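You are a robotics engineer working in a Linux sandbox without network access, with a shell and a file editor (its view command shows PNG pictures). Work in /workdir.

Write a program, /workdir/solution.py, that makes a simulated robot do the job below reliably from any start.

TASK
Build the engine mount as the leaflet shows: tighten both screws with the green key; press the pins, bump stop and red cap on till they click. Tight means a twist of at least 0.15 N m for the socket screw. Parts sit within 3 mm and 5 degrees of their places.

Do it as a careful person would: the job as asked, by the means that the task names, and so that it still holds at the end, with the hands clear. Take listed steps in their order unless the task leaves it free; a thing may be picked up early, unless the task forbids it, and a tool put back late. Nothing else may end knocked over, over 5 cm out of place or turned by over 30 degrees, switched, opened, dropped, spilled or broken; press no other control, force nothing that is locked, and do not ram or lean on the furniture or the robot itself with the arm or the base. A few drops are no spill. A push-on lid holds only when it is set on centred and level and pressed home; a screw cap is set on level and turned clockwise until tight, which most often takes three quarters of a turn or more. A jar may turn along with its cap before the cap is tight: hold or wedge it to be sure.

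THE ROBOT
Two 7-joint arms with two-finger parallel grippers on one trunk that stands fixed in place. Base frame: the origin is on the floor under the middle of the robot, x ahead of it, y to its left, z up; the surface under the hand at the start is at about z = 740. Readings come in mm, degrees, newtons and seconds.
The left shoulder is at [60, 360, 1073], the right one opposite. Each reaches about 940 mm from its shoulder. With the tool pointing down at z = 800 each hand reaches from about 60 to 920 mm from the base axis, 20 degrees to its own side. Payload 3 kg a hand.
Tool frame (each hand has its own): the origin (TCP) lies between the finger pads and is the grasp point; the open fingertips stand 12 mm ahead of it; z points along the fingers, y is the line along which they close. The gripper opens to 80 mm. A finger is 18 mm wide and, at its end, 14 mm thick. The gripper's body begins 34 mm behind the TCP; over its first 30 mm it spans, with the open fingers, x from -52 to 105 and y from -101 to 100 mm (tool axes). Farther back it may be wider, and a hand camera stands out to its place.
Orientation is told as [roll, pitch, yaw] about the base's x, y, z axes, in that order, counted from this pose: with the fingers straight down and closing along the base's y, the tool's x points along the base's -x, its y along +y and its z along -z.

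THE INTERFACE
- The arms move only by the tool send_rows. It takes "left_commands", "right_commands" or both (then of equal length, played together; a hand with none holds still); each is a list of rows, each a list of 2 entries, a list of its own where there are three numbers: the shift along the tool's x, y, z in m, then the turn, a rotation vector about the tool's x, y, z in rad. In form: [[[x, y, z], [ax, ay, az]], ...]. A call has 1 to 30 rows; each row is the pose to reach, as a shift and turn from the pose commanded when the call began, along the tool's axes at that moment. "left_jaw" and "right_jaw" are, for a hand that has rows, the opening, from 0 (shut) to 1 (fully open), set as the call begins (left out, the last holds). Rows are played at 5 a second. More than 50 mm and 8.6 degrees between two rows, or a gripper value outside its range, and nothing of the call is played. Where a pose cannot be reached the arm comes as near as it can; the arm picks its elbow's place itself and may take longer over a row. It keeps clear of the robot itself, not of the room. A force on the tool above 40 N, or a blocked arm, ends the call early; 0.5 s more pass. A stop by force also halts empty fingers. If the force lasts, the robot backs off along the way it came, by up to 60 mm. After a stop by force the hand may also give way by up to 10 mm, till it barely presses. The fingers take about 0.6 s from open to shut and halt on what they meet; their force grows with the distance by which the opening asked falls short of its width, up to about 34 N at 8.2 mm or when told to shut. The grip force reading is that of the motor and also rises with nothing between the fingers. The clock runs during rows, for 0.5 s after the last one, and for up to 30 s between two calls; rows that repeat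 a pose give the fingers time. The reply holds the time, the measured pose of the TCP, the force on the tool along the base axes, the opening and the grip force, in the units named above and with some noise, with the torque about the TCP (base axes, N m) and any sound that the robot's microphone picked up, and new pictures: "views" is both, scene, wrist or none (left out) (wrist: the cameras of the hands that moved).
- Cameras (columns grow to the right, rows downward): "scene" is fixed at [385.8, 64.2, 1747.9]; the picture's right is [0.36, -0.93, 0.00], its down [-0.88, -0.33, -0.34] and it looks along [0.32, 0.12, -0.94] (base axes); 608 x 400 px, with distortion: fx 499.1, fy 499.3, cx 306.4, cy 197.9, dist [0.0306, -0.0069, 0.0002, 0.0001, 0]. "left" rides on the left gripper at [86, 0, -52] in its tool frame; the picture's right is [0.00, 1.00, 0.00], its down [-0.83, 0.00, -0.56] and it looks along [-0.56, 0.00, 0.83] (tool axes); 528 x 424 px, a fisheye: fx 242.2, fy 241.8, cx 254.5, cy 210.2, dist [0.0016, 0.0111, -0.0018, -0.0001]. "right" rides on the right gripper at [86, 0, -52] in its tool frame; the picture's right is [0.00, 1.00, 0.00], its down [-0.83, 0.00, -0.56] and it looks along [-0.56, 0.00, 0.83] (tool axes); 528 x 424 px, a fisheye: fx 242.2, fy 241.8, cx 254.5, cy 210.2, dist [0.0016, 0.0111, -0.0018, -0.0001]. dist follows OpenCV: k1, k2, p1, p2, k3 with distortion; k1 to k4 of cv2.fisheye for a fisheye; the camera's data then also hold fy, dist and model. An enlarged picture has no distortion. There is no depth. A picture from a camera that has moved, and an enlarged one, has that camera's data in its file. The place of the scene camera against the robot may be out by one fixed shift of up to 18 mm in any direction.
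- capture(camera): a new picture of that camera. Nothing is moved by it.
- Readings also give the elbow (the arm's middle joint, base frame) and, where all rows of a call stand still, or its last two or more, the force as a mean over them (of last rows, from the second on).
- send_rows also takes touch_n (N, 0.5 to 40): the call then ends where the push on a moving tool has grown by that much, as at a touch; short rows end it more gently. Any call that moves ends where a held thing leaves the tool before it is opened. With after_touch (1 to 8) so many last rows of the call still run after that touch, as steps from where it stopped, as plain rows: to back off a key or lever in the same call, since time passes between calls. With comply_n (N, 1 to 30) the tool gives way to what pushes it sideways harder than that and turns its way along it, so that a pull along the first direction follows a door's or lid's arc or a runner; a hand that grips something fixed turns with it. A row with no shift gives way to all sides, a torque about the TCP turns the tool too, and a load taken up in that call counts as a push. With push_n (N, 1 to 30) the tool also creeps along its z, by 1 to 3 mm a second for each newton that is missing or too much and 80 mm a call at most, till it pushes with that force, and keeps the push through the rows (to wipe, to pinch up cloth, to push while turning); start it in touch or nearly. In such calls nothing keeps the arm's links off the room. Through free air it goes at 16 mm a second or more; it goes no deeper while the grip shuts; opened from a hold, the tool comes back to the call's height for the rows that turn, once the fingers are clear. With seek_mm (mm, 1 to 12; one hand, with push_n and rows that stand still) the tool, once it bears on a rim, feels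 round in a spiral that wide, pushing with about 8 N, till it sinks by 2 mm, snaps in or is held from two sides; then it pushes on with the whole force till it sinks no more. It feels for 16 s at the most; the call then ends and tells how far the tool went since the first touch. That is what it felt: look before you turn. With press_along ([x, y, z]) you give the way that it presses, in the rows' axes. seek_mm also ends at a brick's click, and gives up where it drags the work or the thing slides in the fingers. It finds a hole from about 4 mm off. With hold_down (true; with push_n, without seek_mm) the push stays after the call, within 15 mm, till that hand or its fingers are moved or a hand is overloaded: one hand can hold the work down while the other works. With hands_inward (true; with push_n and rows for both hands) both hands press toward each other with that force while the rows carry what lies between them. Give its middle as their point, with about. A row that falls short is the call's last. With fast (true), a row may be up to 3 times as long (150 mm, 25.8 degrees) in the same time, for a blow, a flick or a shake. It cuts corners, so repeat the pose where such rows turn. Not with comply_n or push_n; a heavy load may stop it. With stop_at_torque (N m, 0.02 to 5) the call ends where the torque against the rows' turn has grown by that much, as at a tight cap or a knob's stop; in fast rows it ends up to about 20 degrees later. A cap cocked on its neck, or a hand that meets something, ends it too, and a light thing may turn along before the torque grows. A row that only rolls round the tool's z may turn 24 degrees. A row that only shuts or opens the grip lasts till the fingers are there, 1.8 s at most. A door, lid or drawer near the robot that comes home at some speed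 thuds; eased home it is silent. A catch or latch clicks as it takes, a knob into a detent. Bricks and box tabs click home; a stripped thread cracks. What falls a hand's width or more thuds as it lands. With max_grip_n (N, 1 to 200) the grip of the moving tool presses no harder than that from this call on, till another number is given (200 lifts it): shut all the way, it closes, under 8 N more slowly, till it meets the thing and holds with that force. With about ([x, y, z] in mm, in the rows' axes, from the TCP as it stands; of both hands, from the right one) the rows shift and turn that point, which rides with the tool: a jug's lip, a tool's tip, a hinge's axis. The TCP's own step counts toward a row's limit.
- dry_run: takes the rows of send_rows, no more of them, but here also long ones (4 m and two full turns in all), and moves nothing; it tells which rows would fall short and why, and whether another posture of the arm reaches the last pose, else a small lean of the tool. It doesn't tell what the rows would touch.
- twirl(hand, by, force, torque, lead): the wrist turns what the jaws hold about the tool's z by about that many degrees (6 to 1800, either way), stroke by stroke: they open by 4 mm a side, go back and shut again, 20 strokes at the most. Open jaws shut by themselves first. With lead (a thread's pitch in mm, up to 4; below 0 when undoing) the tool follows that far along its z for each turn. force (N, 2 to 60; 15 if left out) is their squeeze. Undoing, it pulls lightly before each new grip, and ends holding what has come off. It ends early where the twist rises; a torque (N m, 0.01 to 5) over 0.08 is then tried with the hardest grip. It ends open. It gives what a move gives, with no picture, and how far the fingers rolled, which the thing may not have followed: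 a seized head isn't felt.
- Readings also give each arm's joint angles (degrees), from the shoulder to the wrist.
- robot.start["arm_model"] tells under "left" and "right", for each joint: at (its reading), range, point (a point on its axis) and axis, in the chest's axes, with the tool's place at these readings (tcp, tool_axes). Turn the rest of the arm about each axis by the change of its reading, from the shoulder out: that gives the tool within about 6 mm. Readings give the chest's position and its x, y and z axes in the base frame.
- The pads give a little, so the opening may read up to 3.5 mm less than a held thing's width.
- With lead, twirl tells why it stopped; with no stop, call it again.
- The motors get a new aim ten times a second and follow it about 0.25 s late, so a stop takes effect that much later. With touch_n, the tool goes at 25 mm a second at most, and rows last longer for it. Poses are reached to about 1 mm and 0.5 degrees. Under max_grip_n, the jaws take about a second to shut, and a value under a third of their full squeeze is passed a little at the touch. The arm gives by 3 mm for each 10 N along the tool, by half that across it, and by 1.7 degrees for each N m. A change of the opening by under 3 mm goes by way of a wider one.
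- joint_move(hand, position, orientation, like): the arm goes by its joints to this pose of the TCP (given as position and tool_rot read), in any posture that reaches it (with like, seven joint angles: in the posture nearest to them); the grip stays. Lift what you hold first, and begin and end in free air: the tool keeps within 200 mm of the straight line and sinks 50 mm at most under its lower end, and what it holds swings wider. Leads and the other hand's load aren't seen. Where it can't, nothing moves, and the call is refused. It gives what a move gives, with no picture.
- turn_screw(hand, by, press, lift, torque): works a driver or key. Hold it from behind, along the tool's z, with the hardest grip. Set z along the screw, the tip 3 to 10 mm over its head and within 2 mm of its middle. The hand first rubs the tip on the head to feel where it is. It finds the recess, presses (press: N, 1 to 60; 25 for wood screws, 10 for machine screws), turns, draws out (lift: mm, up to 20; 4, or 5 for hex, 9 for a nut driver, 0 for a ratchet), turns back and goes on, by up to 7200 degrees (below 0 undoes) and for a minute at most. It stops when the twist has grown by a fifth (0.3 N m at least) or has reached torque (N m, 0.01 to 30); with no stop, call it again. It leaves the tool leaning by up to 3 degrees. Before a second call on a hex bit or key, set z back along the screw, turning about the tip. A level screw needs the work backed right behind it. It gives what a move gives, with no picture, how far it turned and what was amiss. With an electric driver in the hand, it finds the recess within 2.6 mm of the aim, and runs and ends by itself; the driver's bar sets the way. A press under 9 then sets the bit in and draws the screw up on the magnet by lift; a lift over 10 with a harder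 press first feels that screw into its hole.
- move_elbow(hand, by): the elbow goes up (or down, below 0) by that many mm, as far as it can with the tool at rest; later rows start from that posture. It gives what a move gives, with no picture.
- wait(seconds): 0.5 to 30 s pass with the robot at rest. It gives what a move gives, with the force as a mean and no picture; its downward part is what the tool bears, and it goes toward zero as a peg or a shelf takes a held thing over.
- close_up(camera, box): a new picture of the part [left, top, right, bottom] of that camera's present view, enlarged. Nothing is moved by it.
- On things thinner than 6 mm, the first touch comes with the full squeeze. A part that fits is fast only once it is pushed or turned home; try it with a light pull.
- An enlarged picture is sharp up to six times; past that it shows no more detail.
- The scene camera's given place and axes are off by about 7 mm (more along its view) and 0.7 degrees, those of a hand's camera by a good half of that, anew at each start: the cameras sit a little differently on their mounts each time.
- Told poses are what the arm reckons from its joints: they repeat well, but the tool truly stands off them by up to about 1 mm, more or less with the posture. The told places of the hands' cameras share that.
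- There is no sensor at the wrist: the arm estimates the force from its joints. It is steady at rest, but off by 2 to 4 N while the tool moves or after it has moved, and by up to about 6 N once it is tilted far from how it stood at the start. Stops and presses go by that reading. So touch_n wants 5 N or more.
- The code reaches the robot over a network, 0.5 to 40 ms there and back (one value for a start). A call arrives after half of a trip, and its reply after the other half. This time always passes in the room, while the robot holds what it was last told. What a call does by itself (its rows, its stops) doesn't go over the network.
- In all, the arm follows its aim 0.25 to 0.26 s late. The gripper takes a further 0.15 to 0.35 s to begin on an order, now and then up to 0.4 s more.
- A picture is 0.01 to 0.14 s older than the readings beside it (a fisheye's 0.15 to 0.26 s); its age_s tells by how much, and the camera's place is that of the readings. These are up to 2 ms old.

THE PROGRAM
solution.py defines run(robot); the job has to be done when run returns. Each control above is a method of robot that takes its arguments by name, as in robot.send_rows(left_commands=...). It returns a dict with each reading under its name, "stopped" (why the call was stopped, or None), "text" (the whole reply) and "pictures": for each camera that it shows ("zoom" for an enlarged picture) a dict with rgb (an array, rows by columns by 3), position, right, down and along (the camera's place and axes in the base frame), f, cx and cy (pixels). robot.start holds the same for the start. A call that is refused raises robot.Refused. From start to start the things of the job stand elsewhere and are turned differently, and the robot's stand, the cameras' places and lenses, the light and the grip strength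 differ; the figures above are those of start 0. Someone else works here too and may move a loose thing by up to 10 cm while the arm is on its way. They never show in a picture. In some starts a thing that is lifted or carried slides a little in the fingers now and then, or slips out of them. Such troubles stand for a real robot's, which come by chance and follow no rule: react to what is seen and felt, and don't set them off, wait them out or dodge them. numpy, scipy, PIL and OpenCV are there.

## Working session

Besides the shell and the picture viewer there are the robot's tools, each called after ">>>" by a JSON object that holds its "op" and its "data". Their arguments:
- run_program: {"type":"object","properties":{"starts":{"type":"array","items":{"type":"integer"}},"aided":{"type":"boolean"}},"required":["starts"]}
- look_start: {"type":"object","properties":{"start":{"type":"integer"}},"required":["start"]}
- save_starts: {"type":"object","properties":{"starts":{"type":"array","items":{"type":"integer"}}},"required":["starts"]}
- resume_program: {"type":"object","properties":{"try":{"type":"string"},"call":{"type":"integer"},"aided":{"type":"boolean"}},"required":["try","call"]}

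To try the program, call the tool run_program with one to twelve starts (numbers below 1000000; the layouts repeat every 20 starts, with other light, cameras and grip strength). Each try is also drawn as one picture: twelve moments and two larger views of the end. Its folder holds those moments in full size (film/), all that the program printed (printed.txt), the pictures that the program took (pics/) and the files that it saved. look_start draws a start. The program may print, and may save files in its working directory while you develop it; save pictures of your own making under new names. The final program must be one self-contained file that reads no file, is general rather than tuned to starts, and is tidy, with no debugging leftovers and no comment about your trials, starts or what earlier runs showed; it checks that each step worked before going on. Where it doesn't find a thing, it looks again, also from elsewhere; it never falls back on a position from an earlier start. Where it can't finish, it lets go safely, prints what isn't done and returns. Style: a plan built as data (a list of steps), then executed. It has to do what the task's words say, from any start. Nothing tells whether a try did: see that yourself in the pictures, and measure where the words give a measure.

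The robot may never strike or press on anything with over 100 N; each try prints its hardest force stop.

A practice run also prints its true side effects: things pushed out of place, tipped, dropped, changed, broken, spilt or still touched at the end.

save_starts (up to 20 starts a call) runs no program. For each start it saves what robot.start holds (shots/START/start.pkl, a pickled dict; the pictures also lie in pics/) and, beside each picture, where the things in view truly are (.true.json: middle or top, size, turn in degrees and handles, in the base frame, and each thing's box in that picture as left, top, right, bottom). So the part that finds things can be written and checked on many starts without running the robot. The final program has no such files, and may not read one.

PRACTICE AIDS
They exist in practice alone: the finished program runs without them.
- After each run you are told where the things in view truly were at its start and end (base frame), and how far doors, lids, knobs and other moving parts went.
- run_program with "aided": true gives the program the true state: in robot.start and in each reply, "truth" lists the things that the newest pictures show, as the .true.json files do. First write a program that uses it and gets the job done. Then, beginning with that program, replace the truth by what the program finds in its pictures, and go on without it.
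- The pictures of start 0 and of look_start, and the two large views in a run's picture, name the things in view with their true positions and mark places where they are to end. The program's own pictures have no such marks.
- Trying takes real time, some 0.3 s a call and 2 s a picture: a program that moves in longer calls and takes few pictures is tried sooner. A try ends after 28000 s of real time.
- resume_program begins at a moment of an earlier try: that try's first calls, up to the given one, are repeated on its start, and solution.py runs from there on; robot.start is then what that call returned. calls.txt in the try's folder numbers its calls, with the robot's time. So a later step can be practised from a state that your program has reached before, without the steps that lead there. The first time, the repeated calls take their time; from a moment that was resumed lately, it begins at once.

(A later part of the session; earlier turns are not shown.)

```bash
cd /workdir && wc -l src/*.py && cat build.sh && cat src/10_geometry.py src/20_pictures.py
```

```text
   171 src/10_geometry.py
   287 src/20_pictures.py
   269 src/30_shapes.py
   214 src/40_hand.py
   169 src/45_plan.py
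   125 src/50_survey.py
   121 src/55_fallen.py
   787 src/60_job.py
  2143 total
#!/bin/bash
# build.sh [experiment.py] : core -> dev/core.py ; with an experiment, solution.py = core + experiment
cd /workdir; cat src/[0-9]*.py > dev/core.py
if [ -n "$1" ]; then cat dev/core.py dev/devtools.py "$@" > solution.py; else cp dev/core.py solution.py; fi
python3 -m py_compile solution.py && wc -l solution.py
import contextlib
import itertools
from dataclasses import dataclass, field, replace
from functools import cached_property

import cv2
import numpy as np
from scipy import ndimage
from scipy.optimize import least_squares
from scipy.spatial.transform import Rotation

UP = np.array([0.0, 0.0, 1.0])
CUBE = np.array(list(itertools.product((-1.0, 1.0), repeat=3)))
TABLE = 740.0
SHOULDER = {"left": np.array([60.0, 360.0, 1073.0]), "right": np.array([60.0, -360.0, 1073.0])}


class Trouble(Exception):
    """A step did not work out."""


# ---------------------------------------------------------------- geometry

def unit(v):
    return v / np.linalg.norm(v, axis=-1, keepdims=True)


def dot(a, b):
    return (a * b).sum(-1)


def wrap(angle, period=360.0):
    return (angle + period / 2) % period - period / 2


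def bearing(v):
    return np.degrees(np.arctan2(v[..., 1], v[..., 0]))


def spin(degrees):
    """The rotation about the vertical."""
    return Rotation.from_euler("z", degrees, degrees=True).as_matrix()


def turned(rotvec):
    return Rotation.from_rotvec(rotvec, degrees=True).as_matrix()


def rotation_vector(matrix):
    return Rotation.from_matrix(matrix).as_rotvec(degrees=True)


def at_height(point, z):
    return np.array([point[0], point[1], z], float)


@dataclass
class Pose:
    position: np.ndarray
    axes: np.ndarray = field(default_factory=lambda: np.eye(3))

    def outward(self, points):
        return self.position + np.asarray(points, float) @ self.axes.T

    def inward(self, points):
        return (np.asarray(points, float) - self.position) @ self.axes

    def carrying(self, inner):
        """A pose given in this frame, in the frame around it."""
        return Pose(self.outward(inner.position), self.axes @ inner.axes)

    def relative(self, outer):
        """A pose given in the frame around this one, in this frame."""
        return Pose(self.inward(outer.position), self.axes.T @ outer.axes)

    def inverse(self):
        return self.relative(Pose(np.zeros(3)))

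    def changed(self, change):
        return self.carrying(Pose(change[:3], turned(change[3:])))

    def spun(self, degrees):
        return Pose(self.position, self.axes @ spin(degrees))

    def at(self, point):
        """The pose of a point of this frame."""
        return Pose(self.outward(point), self.axes)

    @property
    def yaw(self):
        return float(bearing(self.axes[:, 0]))

    @property
    def tilt(self):
        return float(np.degrees(np.arccos(np.clip(self.axes[2, 2], -1, 1))))


def tool_axes(heading, lean):
    """Tool axes (columns) with level jaws: the camera lies toward the heading, and the fingers lean that way."""
    heading, lean = np.broadcast_arrays(np.radians(heading), np.radians(lean))
    way = np.stack([np.cos(heading), np.sin(heading), np.zeros_like(heading)], -1)
    cos, sin = np.cos(lean)[..., None], np.sin(lean)[..., None]
    x, z = way * cos + UP * sin, way * sin - UP * cos
    return np.stack([x, np.cross(z, x), z], -1)


def upright_lean(held):
    """The lean at which a thing with this pose in the tool's frame is upright."""
    return np.degrees(np.arctan2(held.axes[0, 2], -held.axes[2, 2]))


def posture(side, tcp, heading, lean):
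    """The wrist's distance from the shoulder and the joint angles, with the elbow at its highest."""
    upper, fore, wrist_offset, tool_length = 326.6, 392.8, 88.0, 207.0
    tcp, heading = np.asarray(tcp, float), np.asarray(heading, float)
    if side == "left":
        tcp, heading = tcp * [1, -1, 1], 360 - heading
    axes = tool_axes(heading, lean)
    x, z = axes[..., 0], axes[..., 2]
    flange = tcp - SHOULDER["right"] - tool_length * z
    forearm, out = unit(flange * [1, 1, 0]) + 0.3 * UP, 0.0
    for _ in range(12):
        out = unit(out + 2 * (forearm - dot(forearm, z)[..., None] * z))
        wrist = flange - wrist_offset * out
        span = np.linalg.norm(wrist, axis=-1)
        radial, rise = unit(wrist * [1, 1, 0]), np.arcsin(wrist[..., 2] / span)
        at_wrist = np.arccos(np.clip((span ** 2 + fore ** 2 - upper ** 2) / (2 * span * fore), -1, 1))
        slope = rise - at_wrist - np.radians(12.1)
        forearm = radial * np.cos(slope)[..., None] + UP * np.sin(slope)[..., None]
    at_shoulder = np.arccos(np.clip((span ** 2 + upper ** 2 - fore ** 2) / (2 * span * upper), -1, 1))
    elbow_axis, wrist_axis = np.cross(UP, radial), np.cross(out, z)
    q1 = bearing(radial)
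    q2 = 75.4 - np.degrees(rise + at_shoulder)
    q4 = 90 - np.degrees(slope) - q2
    q5 = np.degrees(np.arctan2(dot(np.cross(elbow_axis, wrist_axis), forearm), dot(elbow_axis, wrist_axis)))
    q6 = np.degrees(np.arctan2(dot(forearm, out), dot(forearm, z)))
    q7 = np.degrees(np.arctan2(dot(np.cross(x, out), z), -dot(out, x)))
    q7 = q1 + 180 - heading + wrap(q7 - (q1 + 180 - heading))
    return span, np.stack([q1, q2, 0 * q1, q4, q5, q6, q7], -1)


def ease(side, tcp, heading, lean):
    """How well the arm takes a pose: below 0 not at all, from 2 on with room to spare."""
    span, q = posture(side, tcp, heading, lean)
    roll = q[..., 0] + 180 - (heading if side == "right" else 360 - heading)
    elbow_out = np.minimum.reduce([(roll + 222) / 10, (lean - 10) / 10 + 0 * roll, np.full_like(span, 0.9)])
    return np.minimum.reduce([(714 - span) / 8, (q[..., 5] - 2) / 10, np.maximum((q[..., 6] + 205) / 10, elbow_out),
                              (115 - q[..., 6]) / 10, (130 - np.abs(q[..., 4])) / 20, np.full_like(span, 3.0)])


def route(side, start, goal, loaded):
    """The easiest sweep about the shoulder between two (x, y, z, heading, lean); a load is not tipped needlessly."""
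    def polar(stance):
        offset = stance[:3] - SHOULDER[side]
        return np.array([np.hypot(*offset[:2]), bearing(offset), stance[2], stance[3] - bearing(offset), stance[4]])

    first, last = polar(np.asarray(start, float)), polar(np.asarray(goal, float))
    corners = [np.linspace(first, last, 4)]
    for reach in (first[0], last[0], *range(560, 830, 30)):
        for lean in (first[4], last[4]) + (() if loaded and abs(first[4] - last[4]) < 30 else (0, 10, -10)):
            corners.append(np.linspace(first, last, 4))
            corners[-1][1:3, 0], corners[-1][1:3, 3], corners[-1][1:3, 4] = reach, (first[3], last[3]), lean
    corners = np.array(corners)
    shares = np.linspace(0, 1, 13)[1:, None]
    paths = np.concatenate([corners[:, [i]] + shares * (corners[:, [i + 1]] - corners[:, [i]]) for i in range(3)], 1)
    reach, angle, z, heading, lean = np.moveaxis(paths, -1, 0)
    x, y = SHOULDER[side][:2, None, None] + reach * [np.cos(np.radians(angle)), np.sin(np.radians(angle))]
    eases = np.minimum(ease(side, np.stack([x, y, z], -1), heading + angle, lean), 1.5)
    detour = np.abs(np.diff(corners, axis=1)).sum(1) @ [0.0005, 0, 0, 0, 0.002]
    best = int(np.argmax(eases.min(1) + 0.3 * eases.mean(1) - detour))
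    return np.stack([x, y, z, heading + angle, lean], -1)[best]


# ---------------------------------------------------------------- pictures

# The logarithms of red and of blue over green, less those of the table top.
PALETTE = {"table": (0, 0), "grey": (0.11, 0.10), "yellow": (0.28, -0.4), "red": (1.1, 0), "orange": (1.05, -0.65),
           "green": (-0.65, -0.4), "blue": (-0.7, 0.95)}


def tint(rgb):
    levels = np.log(cv2.GaussianBlur(rgb, (0, 0), 1.2) + 6)
    return levels[..., [0, 2]] - levels[..., [1]]


class Picture:
    """A picture with its camera.

    mount corrects the camera's told place (a shift and a turn in its own axes); blocks are boxes that hide things;
    table_tint is how this camera renders the table top.
    """

    def __init__(self, data, mount=(0, 0, 0, 0, 0, 0), blocks=(), table_tint=None):
        self.data, self.blocks, self.table_tint, self.gradients = data, list(blocks), table_tint, {}
        self.rgb = np.asarray(data["rgb"], np.float32)
        told = np.column_stack([data["right"], data["down"], data["along"]])
        self.position = np.asarray(data["position"], float) + told @ mount[:3]
        self.axes = told @ turned(mount[3:])

    def project(self, points):
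        data = self.data
        local = (np.asarray(points, float) - self.position) @ self.axes
        if data.get("model") == "fisheye":
            off_axis = np.hypot(local[..., 0], local[..., 1]) + 1e-9
            angle = np.arctan2(off_axis, local[..., 2])
            bent = angle * (1 + sum(k * angle ** (2 * i + 2) for i, k in enumerate(data["dist"])))
            flat = local[..., :2] * (bent / off_axis)[..., None]
        else:
            flat = local[..., :2] / np.maximum(local[..., 2:], 1e-3)
        return flat * [data["f"], data.get("fy", data["f"])] + [data["cx"], data["cy"]]

    def covers(self, pixels, border=2):
        rows, columns = self.rgb.shape[:2]
        return np.all((pixels >= border) & (pixels <= [columns - 1 - border, rows - 1 - border]), axis=-1)

    def sees(self, points, blocks=()):
        seen = self.covers(self.project(points), 4)
        for pose, low, high in [*self.blocks, *blocks]:
            eye = pose.inward(self.position)
            way = (pose.inward(points[seen]) - eye + 1e-9).T
            first, second = (low - eye)[:, None] / way, (high - eye)[:, None] / way
            enters, leaves = np.minimum(first, second).max(0), np.maximum(first, second).min(0)
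            seen[seen] = ~((enters < leaves) & (enters < 1) & (leaves > 0))
        return seen

    def sample(self, pixels, image=None):
        """The image's values at these pixels (rows by columns by 2)."""
        image = self.rgb if image is None else image
        return cv2.remap(image, pixels.astype(np.float32), None, cv2.INTER_LINEAR, borderMode=cv2.BORDER_REPLICATE)

    @cached_property
    def colours(self):
        """For each pixel, the number of the nearest colour in the palette."""
        shades = np.array(list(PALETTE.values()), np.float32)
        return (((tint(self.rgb) - self.table_tint)[..., None, :] - shades) ** 2).sum(-1).argmin(-1)

    def shows(self, colour, points):
        """How much of that colour the picture has at these points (rows by columns by 3)."""
        return self.sample(self.project(points), np.float32(self.colours == list(PALETTE).index(colour)))

    def contrast(self, pixels, normals, signs, blur):
        """The step across each edge point, in grey levels; a sign tells on which side it must be brighter."""
        blur = round(max(blur, 0.8) * 4) / 4
        if blur not in self.gradients:
            soft = cv2.GaussianBlur(self.rgb, (0, 0), blur)
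            self.gradients[blur] = [cv2.Sobel(soft, -1, *order) * blur * 2.5 / 8 for order in ((1, 0), (0, 1))]
        by_column, by_row = (self.sample(pixels, image) for image in self.gradients[blur])
        across = by_column * normals[..., :1] + by_row * normals[..., 1:]
        along = by_row * normals[..., :1] - by_column * normals[..., 1:]
        step = np.where(signs == 0, np.sqrt((across ** 2).mean(-1)), signs * across.mean(-1))
        return np.maximum(step - 0.5 * np.sqrt((along ** 2).mean(-1)), 0)

    def scores(self, shape, pose, shifts, tolerance):
        """How well a shape's edges show, from 0 to 1, at each shift from a pose."""
        edges = visible_edges(shape, self, pose)
        if len(edges) < 8:
            return np.zeros(len(shifts))
        pixels = self.project(pose.outward(edges[:, :3]) + shifts[:, None])
        blur = 0.6 * tolerance / pixel_size(self, pose.position)
        contrast = self.contrast(pixels, edge_pixels(self, pose, edges)[1], edges[:, 6], blur)
        return (contrast / (contrast + 12)).mean(1)

    @cached_property
    def slopes(self):
        """The slopes of the logarithm of each colour, by column and by row."""
        soft = cv2.GaussianBlur(np.log(self.rgb + 10), (0, 0), 1.2)
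        return np.array([cv2.Sobel(soft, -1, *order) * 3 / 8 for order in ((1, 0), (0, 1))])

    @property
    def steepness(self):
        return np.sqrt((self.slopes ** 2).sum(0).mean(-1))


class Outlines:
    """The edges of a picture that have plain ground beyond them: a faint outline counts, and a highlight doesn't."""

    def __init__(self, picture, point):
        self.picture, self.millimetre, self.widened = picture, 1 / pixel_size(picture, point), {}
        busy, self.maps = cv2.GaussianBlur(picture.steepness, (0, 0), 1.5), []
        for angle in np.arange(16) * 22.5:
            ways = np.float32(spin(angle)[:2, :2].T)
            across, along = np.sqrt((np.tensordot(ways, picture.slopes, 1) ** 2).mean(-1))
            beyond = ndimage.shift(busy, -max(1.6 * self.millimetre, 6) * ways[0, ::-1], order=0)
            step = np.maximum(across - along, 0)
            self.maps.append(step ** 2 / (step ** 2 + 0.02 ** 2 + 0.8 * beyond ** 2))

    def scores(self, shape, pose, shifts, tolerance):
        """How well a shape's edges show, from 0 to 1, at each shift from a pose."""
        radius = max(int(0.7 * tolerance * self.millimetre), 1)
        if radius not in self.widened:
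            disc = cv2.getStructuringElement(cv2.MORPH_ELLIPSE, (2 * radius + 1,) * 2)
            self.widened[radius] = np.array([cv2.GaussianBlur(cv2.dilate(one, disc), (0, 0), radius / 2) for one in self.maps])
        edges = shape(pose.inward(self.picture.position))
        edges = edges[::max(1, len(edges) // 60)]
        ways = np.round(bearing(edge_pixels(self.picture, pose, edges)[1]) / 22.5).astype(int) % 16
        pixels = self.picture.project(pose.outward(edges[:, :3]) + shifts[:, None]) + 0.5
        columns, rows = np.clip(pixels, 0, np.array(self.maps[0].shape[::-1]) - 1).astype(int).transpose(2, 0, 1)
        return self.widened[radius][ways, rows, columns].mean(1)


# ---------------------------------------------------------------- fitting edge models to pictures
# A shape is a function of the eye's place that gives its visible edge points: rows of (point, tangent, sign).
# Outlines run anticlockwise as seen; sign +1 means brighter outside, -1 brighter inside, 0 either.

def circle(centre, radius, sign=0, toward=None, spread=90):
    """A level circle, or the arc of it that lies toward a point."""
    middle, spread = (0, 180) if toward is None else (bearing(toward - np.asarray(centre, float)), spread)
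    count = max(6, int((24 + 3 * radius) * spread / 180))
    angle = np.radians(middle + spread * (2 * np.arange(count) + 1 - count) / count)
    cos, sin, zero = np.cos(angle), np.sin(angle), np.zeros(count)
    return np.column_stack([centre + radius * np.stack([cos, sin, zero], 1), -sin, cos, zero, zero + sign])


def line(start, end, sign=0, pitch=2.0):
    start, end = np.asarray(start, float), np.asarray(end, float)
    count = max(3, int(np.linalg.norm(end - start) / pitch))
    points = start + (end - start) * ((np.arange(count) + 0.5) / count)[:, None]
    return np.column_stack([points, np.tile([*unit(end - start), sign], (count, 1))])


def rectangle(low, high, z, sign=0, pitch=2.0):
    corners = [(low[0], low[1], z), (high[0], low[1], z), (high[0], high[1], z), (low[0], high[1], z)]
    return np.vstack([line(a, b, sign, pitch) for a, b in zip(corners, corners[1:] + corners[:1])])


def lathed(profile):
    """Points on a turned body, given by the (radius, height) corners of its profile."""
    angle = np.linspace(0, 2 * np.pi, 72, endpoint=False)
    return np.vstack([np.column_stack([r * np.cos(angle), r * np.sin(angle), 0 * angle + z]) for r, z in profile])


def silhouette(bodies, eye, sign=0, pitch=1.0):
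    """The joint silhouette of convex bodies, each given by points on it."""
    middle = np.vstack(bodies).mean(0)
    toward = unit(eye - middle)
    right = unit(np.cross(UP, toward) + [1e-6, 0, 0])

    def flat(points):
        return (points - eye) @ np.column_stack([right, np.cross(toward, right)]) / ((eye - points) @ toward)[:, None]

    hulls = [points[cv2.convexHull(np.float32(flat(points)), returnPoints=False).ravel()] for points in bodies]
    hulls, outlines = [np.vstack([hull, hull[:1]]) for hull in hulls], []
    for hull in hulls:
        steps = np.diff(hull, axis=0)
        run = np.concatenate([[0], np.cumsum(np.linalg.norm(steps - np.outer(steps @ toward, toward), axis=1))])
        ticks = np.arange(pitch / 2, run[-1], pitch)
        edges = np.column_stack([*(np.interp(ticks, run, column) for column in hull.T),
                                 unit(steps[np.searchsorted(run, ticks) - 1]), 0 * ticks + sign])
        for corners in (flat(other) for other in hulls if other is not hull):
            normals = unit(np.diff(corners, axis=0)[:, ::-1] * [1, -1])
            beyond = (flat(edges[:, :3]) @ normals.T - dot(corners[1:], normals)).max(1)
            edges = edges[beyond * np.linalg.norm(eye - middle) > 0.15]
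        outlines.append(edges)
    return np.vstack(outlines)


def behind_cylinder(edges, eye, radius, low, high, centre=(0, 0)):
    """Which edge points an upright cylinder hides."""
    shares = np.linspace(0.003, 0.45, 60)[:, None, None]
    on_the_way = edges[:, :3] + (eye - edges[:, :3]) * shares
    inside = np.linalg.norm(on_the_way[..., :2] - centre, axis=-1) < radius
    return (inside & (on_the_way[..., 2] > low) & (on_the_way[..., 2] < high)).any(0)


def placed(shape, pose):
    """A shape that has this pose in the frame in which it is fitted."""
    def moved(eye):
        edges = shape(pose.inward(eye))
        return np.column_stack([pose.outward(edges[:, :3]), edges[:, 3:6] @ pose.axes.T, edges[:, 6]])

    return moved


def edge_pixels(picture, pose, edges):
    pixels = picture.project(pose.outward(edges[:, :3]))
    tangents = unit(picture.project(pose.outward(edges[:, :3] + 0.01 * edges[:, 3:6])) - pixels)
    return pixels, tangents[:, ::-1] * [-1, 1]


def visible_edges(shape, picture, pose):
    edges = shape(pose.inward(picture.position))
    return edges[picture.sees(pose.outward(edges[:, :3]))]


def pixel_size(picture, point):
    """Millimetres to a pixel at this point."""
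    return 1 / np.linalg.norm(picture.project(point + picture.axes[:, 0]) - picture.project(point))


def search(shape, pictures, poses, shifts, tolerance):
    """The best of these poses, each shifted by these vectors."""
    scores = np.array([sum(picture.scores(shape, pose, shifts, tolerance) for picture in pictures) for pose in poses])
    if not scores.any():
        return poses[len(poses) // 2]
    number, shift = np.unravel_index(scores.argmax(), scores.shape)
    return Pose(poses[number].position + shifts[shift], poses[number].axes)


def grid(ranges, step, axes=np.eye(3)):
    """Shifts within these ranges along these axes."""
    ticks = [np.arange(-int(reach / step), int(reach / step) + 1) * step for reach in ranges]
    return np.stack(np.meshgrid(*ticks), -1).reshape(-1, 3) @ axes.T


def nearest_edges(picture, pose, edges, reach):
    """Where each edge point shows in the picture, its normal there, and how clear it is (0 to 1)."""
    pixels, normals = edge_pixels(picture, pose, edges)
    offsets = np.arange(-np.ceil(reach) - 1, np.ceil(reach) + 1.1, 0.5)
    contrast = picture.contrast(pixels[:, None] + normals[:, None] * offsets[:, None], normals[:, None],
                                edges[:, 6:], 1.0)
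    before, here, after = contrast[:, :-2], contrast[:, 1:-1], contrast[:, 2:]
    worth = np.where((here > before) & (here >= after), here / (here + 25), 0) / (1 + (offsets[1:-1] / reach) ** 2)
    row, peak = np.arange(len(edges)), worth.argmax(1)
    before, here, after = before[row, peak], here[row, peak], after[row, peak]
    offset = offsets[1:-1][peak] + 0.25 * (after - before) / np.maximum(2 * here - before - after, 1e-3)
    clarity = np.where(worth[row, peak] > 0, here ** 2 / (here ** 2 + 8 ** 2), 0)
    return pixels + normals * offset[:, None], normals, clarity


def agreement(shape, picture, pose, tolerance=0.5):
    """The share of a shape's edge points that show within so many mm of their places."""
    edges = visible_edges(shape, picture, pose)
    if len(edges) < 8:
        return 0.0
    return nearest_edges(picture, pose, edges, max(tolerance / pixel_size(picture, pose.position), 1.5))[2].mean()


def refine(shape, pictures, pose, doubt, reach=1.0, prior=None):
    """Draws a pose onto the edges near it.

    doubt is how far it may lie from the prior (mm along, degrees about the prior's axes). Gives the pose and the
    share of its edge points that the pictures confirm.
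    """
    prior, doubt = prior or pose, np.maximum(doubt, 1e-3)
    change = np.concatenate([prior.inward(pose.position), rotation_vector(prior.axes.T @ pose.axes)])
    confirmed = 0.0
    for share in (1, 1, 0.6, 0.4, 0.3, 0.3):
        pose = prior.changed(change)
        normal, pull, hits = np.diag(doubt ** -2.0), -change * doubt ** -2.0, []
        for picture in pictures:
            edges = visible_edges(shape, picture, pose)
            if len(edges) < 8:
                continue
            window = max(share * reach / pixel_size(picture, pose.position), 1.5)
            found, normals, clarity = nearest_edges(picture, pose, edges, window)
            pixels = picture.project(pose.outward(edges[:, :3]))
            slopes = np.column_stack([
                dot(picture.project(prior.changed(change + nudge).outward(edges[:, :3])) - pixels, normals) / 0.01
                for nudge in 0.01 * np.eye(6)])
            gaps = dot(found - pixels, normals)
            weights = clarity / (1 + (2 * gaps / window) ** 2) ** 2
            normal += slopes.T @ (slopes * weights[:, None])
            pull += slopes.T @ (gaps * weights)
            hits.append(clarity * (np.abs(gaps) < 0.7 * window))
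        if not hits:
            return pose, 0.0
        change, confirmed = change + np.linalg.solve(normal, pull), np.concatenate(hits).mean()
    return prior.changed(change), confirmed
```

```bash
cd /workdir && cat src/30_shapes.py
```

```text
# ---------------------------------------------------------------- the things
# Each thing has its origin in the middle of the face that it rests on; x runs across a long thing, y along it.

POSTS = np.array([[0, 45, 0], [0, -45, 0]], float)
POST_TOP = 72.0
BOLTS = np.array([[x, y, 13.3] for x in (-43, 43) for y in (-106, 106)], float)
TRAY_HOLES = np.array([[x, y, 16] for x in (-24, 24) for y in (-44, 0, 44)], float)
PIN_HOLES = np.array([[-53, 48, 13], [-53, -48, 13]], float)
STOP_HOLE = np.array([-53, 16, 13], float)
STUD = np.array([-53, -18, 13], float)
STAND_TOP = 28.0
HANDLE = 86.0
SOCKET_DEPTH = 5.5
THREAD_PITCH = 1.25


def round_shape(radius, sign=0):
    return lambda eye: circle((0, 0, 0), radius, sign)


def fixture_shape(eye):
    return np.vstack([circle(bolt, 2.2, 1) for bolt in BOLTS])


def finger_shape(eye):
    """The faces of the shut fingers' pads that the hand's camera sees, in the tool's frame."""
    return np.vstack([line((8.8, -8.25, -4), (8.8, -8.25, 9), pitch=0.5), line((8.8, 8.25, -4), (8.8, 8.25, 9), pitch=0.5)])


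def tray_shape(eye):
    return rectangle((-40, -60), (40, 60), 16)


def stand_shape(eye):
    return rectangle((-16, -16), (16, 16), STAND_TOP, pitch=1.0)


def post_shape(eye):
    return np.vstack([circle((0, 0, 0), 6.0), circle((0, 0, 0), 4.25)])


def stud_shape(eye):
    return circle((0, 0, 0), 3.5)


def faces(eye, way=1):
    """Whether a thing's upper face (or with -1 its lower face) shows well from this place."""
    return way * eye[2] > 0.4 * np.linalg.norm(eye)


def ring_shape(eye):
    rim = silhouette([lathed([(18.6, 0), (19.7, 1), (19.7, 8.6), (18.4, 10)])], eye, 1)
    return np.vstack([rim, circle((0, 0, 10), 8.3)]) if faces(eye) else rim


def bush_shape(eye):
    rim = silhouette([lathed([(13.1, 0), (14, 0.9), (14, 31.1), (13.1, 32)])], eye, pitch=1.5)
    return np.vstack([circle((0, 0, 32), 12.7, 1), circle((0, 0, 32), 9.2, -1), rim[rim[:, 2] < 30]]) if faces(eye) else rim


def arm_shape(eye):
    deck = [line((-71, -60, 13), (-22, -60, 13)), line((-22, 60, 13), (-71, 60, 13)), line((-71, 60, 13), (-71, -60, 13))]
    deck = np.vstack(deck + [circle(hole, 5.1) for hole in (*PIN_HOLES, STOP_HOLE)])
    for post in POSTS:
        deck = deck[~behind_cylinder(deck, eye, 22.5, 0, 32, post[:2])]
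    return np.vstack([deck] + [circle(post + 32 * UP, radius) for post in POSTS for radius in (16, 21)])


def plate_shape(eye):
    corners = np.array(list(itertools.product((-19, 19), (-66, 66), (0, 5))), float)
    return np.vstack([silhouette([corners], eye, pitch=2.0)] + [circle(post + 5 * UP, 5.2) for post in POSTS])


def pegged(profile, length, eye, sign, pitch):
    """The silhouette of a turned body with a peg under it."""
    return silhouette([lathed(profile), lathed([(3.3, -length), (4, 0.7 - length), (4, 0)])], eye, sign, pitch)


def hole_shape(eye):
    return np.vstack([circle((0, 0, 0), 5.2), circle((0, 0, -1), 4.2)])


def bore_shape(eye):
    """A post's bore, as it shows through the plate's hole."""
    return circle((0, 0, -5.7), 3.55)


def screw_shape(eye):
    edges = pegged([(6.4, 0), (6.4, 7.6), (6.0, 8)], 12, eye, 1, 0.5)
    edges[np.abs(edges[:, 2] - 0.5) < 0.6, 6] = 0
    top = [circle((0, 0, 7.8), 6.2, 0, eye, 60), circle((0, 0, 8), 3.7, 1), circle((0, 0, 8), 3.7, 1, eye, 60)]
    return np.vstack([edges, *top]) if faces(eye) else edges


def head_shape(eye):
    edges = screw_shape(eye)
    return edges[edges[:, 2] >= 0]


def pin_shape(eye):
    edges = pegged([(6.5, 0), (6.5, 12.7), (3, 19)], 10, eye, 0, 0.7)
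    return np.vstack([edges, circle((0, 0, 19), 3.0)]) if faces(eye) else edges


def stop_shape(eye):
    return pegged([(13, 0), (13, 10.5), (9, 18.7), (5, 20.8)], 10, eye, 0, 1.0)


def cap_shape(eye):
    edges = silhouette([lathed([(7, 0), (7.5, 0.5), (7.5, 18.2), (5, 21)])], eye, 0, 0.7)
    return np.vstack([edges, circle((0, 0, 0), 4.2, -1)]) if faces(eye, -1) else edges


HANDLE_BODY = (CUBE[:, None] * [3.6, 29.25, 4.6]
               + 5.4 * unit(np.array(list(itertools.product((-1, 0, 1), repeat=3))) + 1e-9)).reshape(-1, 3)
SHAFT_BODY = np.array([(radius * np.sin(angle), radius * np.cos(angle), z - HANDLE) for angle in np.radians(range(0, 360, 60))
                       for radius, z in ((2.9, 0), (3.35, 0.6), (3.35, HANDLE))])


def handle_shape(eye):
    """The key's handle, about its middle."""
    return silhouette([HANDLE_BODY], eye, 0, 1.5)


def tip_shape(eye):
    """The end of the key's shaft, about the middle of the handle."""
    edges = silhouette([SHAFT_BODY], eye, 1, 0.3)
    return edges[edges[:, 2] < 5 - HANDLE]


def key_shape(eye):
    edges = silhouette([HANDLE_BODY + HANDLE * UP, SHAFT_BODY + HANDLE * UP], eye)
    edges[:, 6] = edges[:, 2] < HANDLE - 11
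    return edges


@dataclass
class Body:
    """An upright prism: a rectangle of these half sizes, grown by a radius. Its top's colour helps to find it."""
    top: float
    half: tuple = (0, 0)
    radius: float = 0
    centre: tuple = (0, 0)
    colour: str = None
    hole: float = 0
    low: float = 0

    def distance(self, points):
        beyond = np.abs(points[..., :2] - self.centre) - self.half
        return np.linalg.norm(np.maximum(beyond, 0), axis=-1) + np.minimum(beyond.max(-1), 0) - self.radius


@dataclass(frozen=True)
class Grip:
    """A way to hold a thing, in its frame.

    width is the gap between the fingers, tip the height of their ends, turn the hand's heading and place the TCP's.
    """
    width: float
    tip: float
    turn: float = 0
    drawback: float = 0
    place: tuple = (0, 0)
    leans: range = range(-10, 50, 5)

    def point(self, lean):
        """Where the TCP is."""
        return at_height(self.place, self.tip + 12 * np.cos(np.radians(lean)) + 8.8 * abs(np.sin(np.radians(lean))))

    def tcp(self, pose, heading, lean):
        """The TCP's place on a thing at this pose; a hand that leans far grips with the lowest corner of its pads."""
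        corner = tool_axes(heading, lean) @ [-8.8, 0, 12] * [1, 1, 0]
        return pose.outward(self.point(lean)) - corner * (lean > 36)


@dataclass(eq=False)
class Kind:
    """period is the turn after which it looks the same (0 if it is round); peg is how far it reaches below its origin.

    waist is where on its axis it is gripped after a fall, and rests are the tilts at which it then comes to rest.
    A fallen thing has a kind of its own, and inner is its true pose in that kind's frame.
    """
    name: str
    shape: object
    bodies: list
    period: int = 0
    grips: tuple = ()
    peg: float = 0
    waist: float = 0
    rests: tuple = (0,)
    inner: Pose = None

    @property
    def height(self):
        return max(body.top for body in self.bodies)

    @property
    def radius(self):
        return max(np.linalg.norm(np.abs(body.centre) + body.half) + body.radius for body in self.bodies)

    @property
    def size(self):
        """How far it reaches from its middle, however it lies."""
        return max(self.radius, 0.7 * self.height)


FIXTURE = Kind("fixture", fixture_shape, [
    Body(12, (52, 115)), Body(20, (42, 85)), Body(20, (22, 97)),
    *(Body(12, (4, 112), centre=(x, 0), colour="blue") for x in (-47, 47)),
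    *(Body(12, (48, 7), centre=(0, y), colour="blue") for y in (-106, 106)),
    *(Body(POST_TOP, radius=7, centre=post[:2]) for post in POSTS)], 180)
TRAY = Kind("tray", tray_shape, [Body(16, (40, 60), colour="grey"), Body(6, (12, 82))], 180)
STAND = Kind("key stand", stand_shape, [Body(STAND_TOP, (16, 16)), Body(6, (12, 38))], 180)
KEY = Kind("key", key_shape, [Body(96, (6, 32), 3, colour="green", low=76), Body(76, radius=3.5)], 180,
           tuple(Grip(70, 71.7, turn, leans=range(-40, -15, 5)) for turn in (0, 180)), waist=HANDLE, rests=(0, 90))
RING = Kind("ring", ring_shape, [Body(10, radius=20, colour="grey", hole=8)], 0, (Grip(40, 2), Grip(40, 4.5, 0, 0.3)), waist=5)
BUSH = Kind("bush", bush_shape, [Body(32, radius=14, colour="grey", hole=7)], 0, (Grip(28, 14), Grip(28, 22, 0, 0.3)),
            waist=20, rests=(0, 90))
ARM = Kind("cast arm", arm_shape, [
    *(Body(32, radius=22, centre=post[:2], colour="grey", hole=15) for post in POSTS), Body(28, (10, 24)),
    Body(13, (24.5, 60), centre=(-46.5, 0), colour="grey"), Body(13, (12, 30), centre=(-20, 0)),
    Body(29, radius=4, centre=STUD[:2])], 360, (
    *(Grip(20, 15.5, turn, leans=range(-10, 40, 5)) for turn in (90, 270)),
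    # Round an eye the hand reaches farther; one fingertip rests on the deck, so that the arm can't sag.
    *(Grip(44, 13.1, 45 * way, 0.35, (-4.6, -49.6 * way), range(20, 40, 5)) for way in (1, -1))), waist=22)
PLATE = Kind("plate", plate_shape, [Body(5, (19, 66), colour="yellow"), Body(17, (7, 20))], 180,
             (Grip(40, 7), Grip(14, 7, 90), Grip(40, 7, 180), Grip(14, 7, 270)), waist=13)
SCREW = Kind("screw", screw_shape, [Body(8, radius=6.5)], 0, (Grip(13, 1),), 12, 5, (0, 35, 74, 180))
PIN = Kind("pin", pin_shape, [Body(19, radius=6.5)], 0, (Grip(13, 3),), 10, 8, (0, 35, 90))
STOP = Kind("bump stop", stop_shape, [Body(15, radius=13, colour="orange"), Body(21, radius=9)], 0, (Grip(26, 2),),
            10, 7, (0, 45, 90, 116, 150, 180))
CAP = Kind("cap", cap_shape, [Body(15, radius=7.5, colour="red"), Body(21, radius=7.5)], 0,
           (Grip(15, 6), Grip(15, 11, 0, 0.3)), waist=15, rests=(0, 90, 180))
PARTS = (ARM, PLATE, RING, BUSH, CAP, STOP, SCREW, PIN)


@dataclass(eq=False)
class Thing:
    kind: Kind
    pose: Pose

    def clearance(self, points):
        """How far these points keep from it; a gap above it counts threefold."""
        local = self.pose.inward(points)
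        return np.min([np.maximum(body.distance(local), 3 * (local[..., 2] - body.top))
                       for body in self.kind.bodies], axis=0)

    def blocks(self, margin=0.0):
        """Its bodies as boxes."""
        spans = [(body, np.add(body.half, body.radius + margin)) for body in self.kind.bodies]
        return [(self.pose, np.append(body.centre - span, body.low - margin), np.append(body.centre + span, body.top + margin))
                for body, span in spans]

    def rim(self):
        """Points round the tops of its bodies."""
        ways = np.array([spin(angle)[:2, 0] for angle in range(5, 360, 15)])
        return self.pose.outward([[*(body.centre + np.sign(way) * body.half + body.radius * way), body.top]
                                  for body in self.kind.bodies for way in ways])

    def lowest(self):
        """The height of its lowest point."""
        edges = self.kind.shape(self.pose.inward(self.pose.position + [900, 0, 0]))
        return min(self.pose.outward(edges[:, :3])[:, 2].min(), self.pose.position[2])

    def frame(self, margin):
        """The corners of the box round it."""
        return np.vstack([pose.outward(list(itertools.product(*zip(low, high)))) for pose, low, high in self.blocks(margin)])
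```

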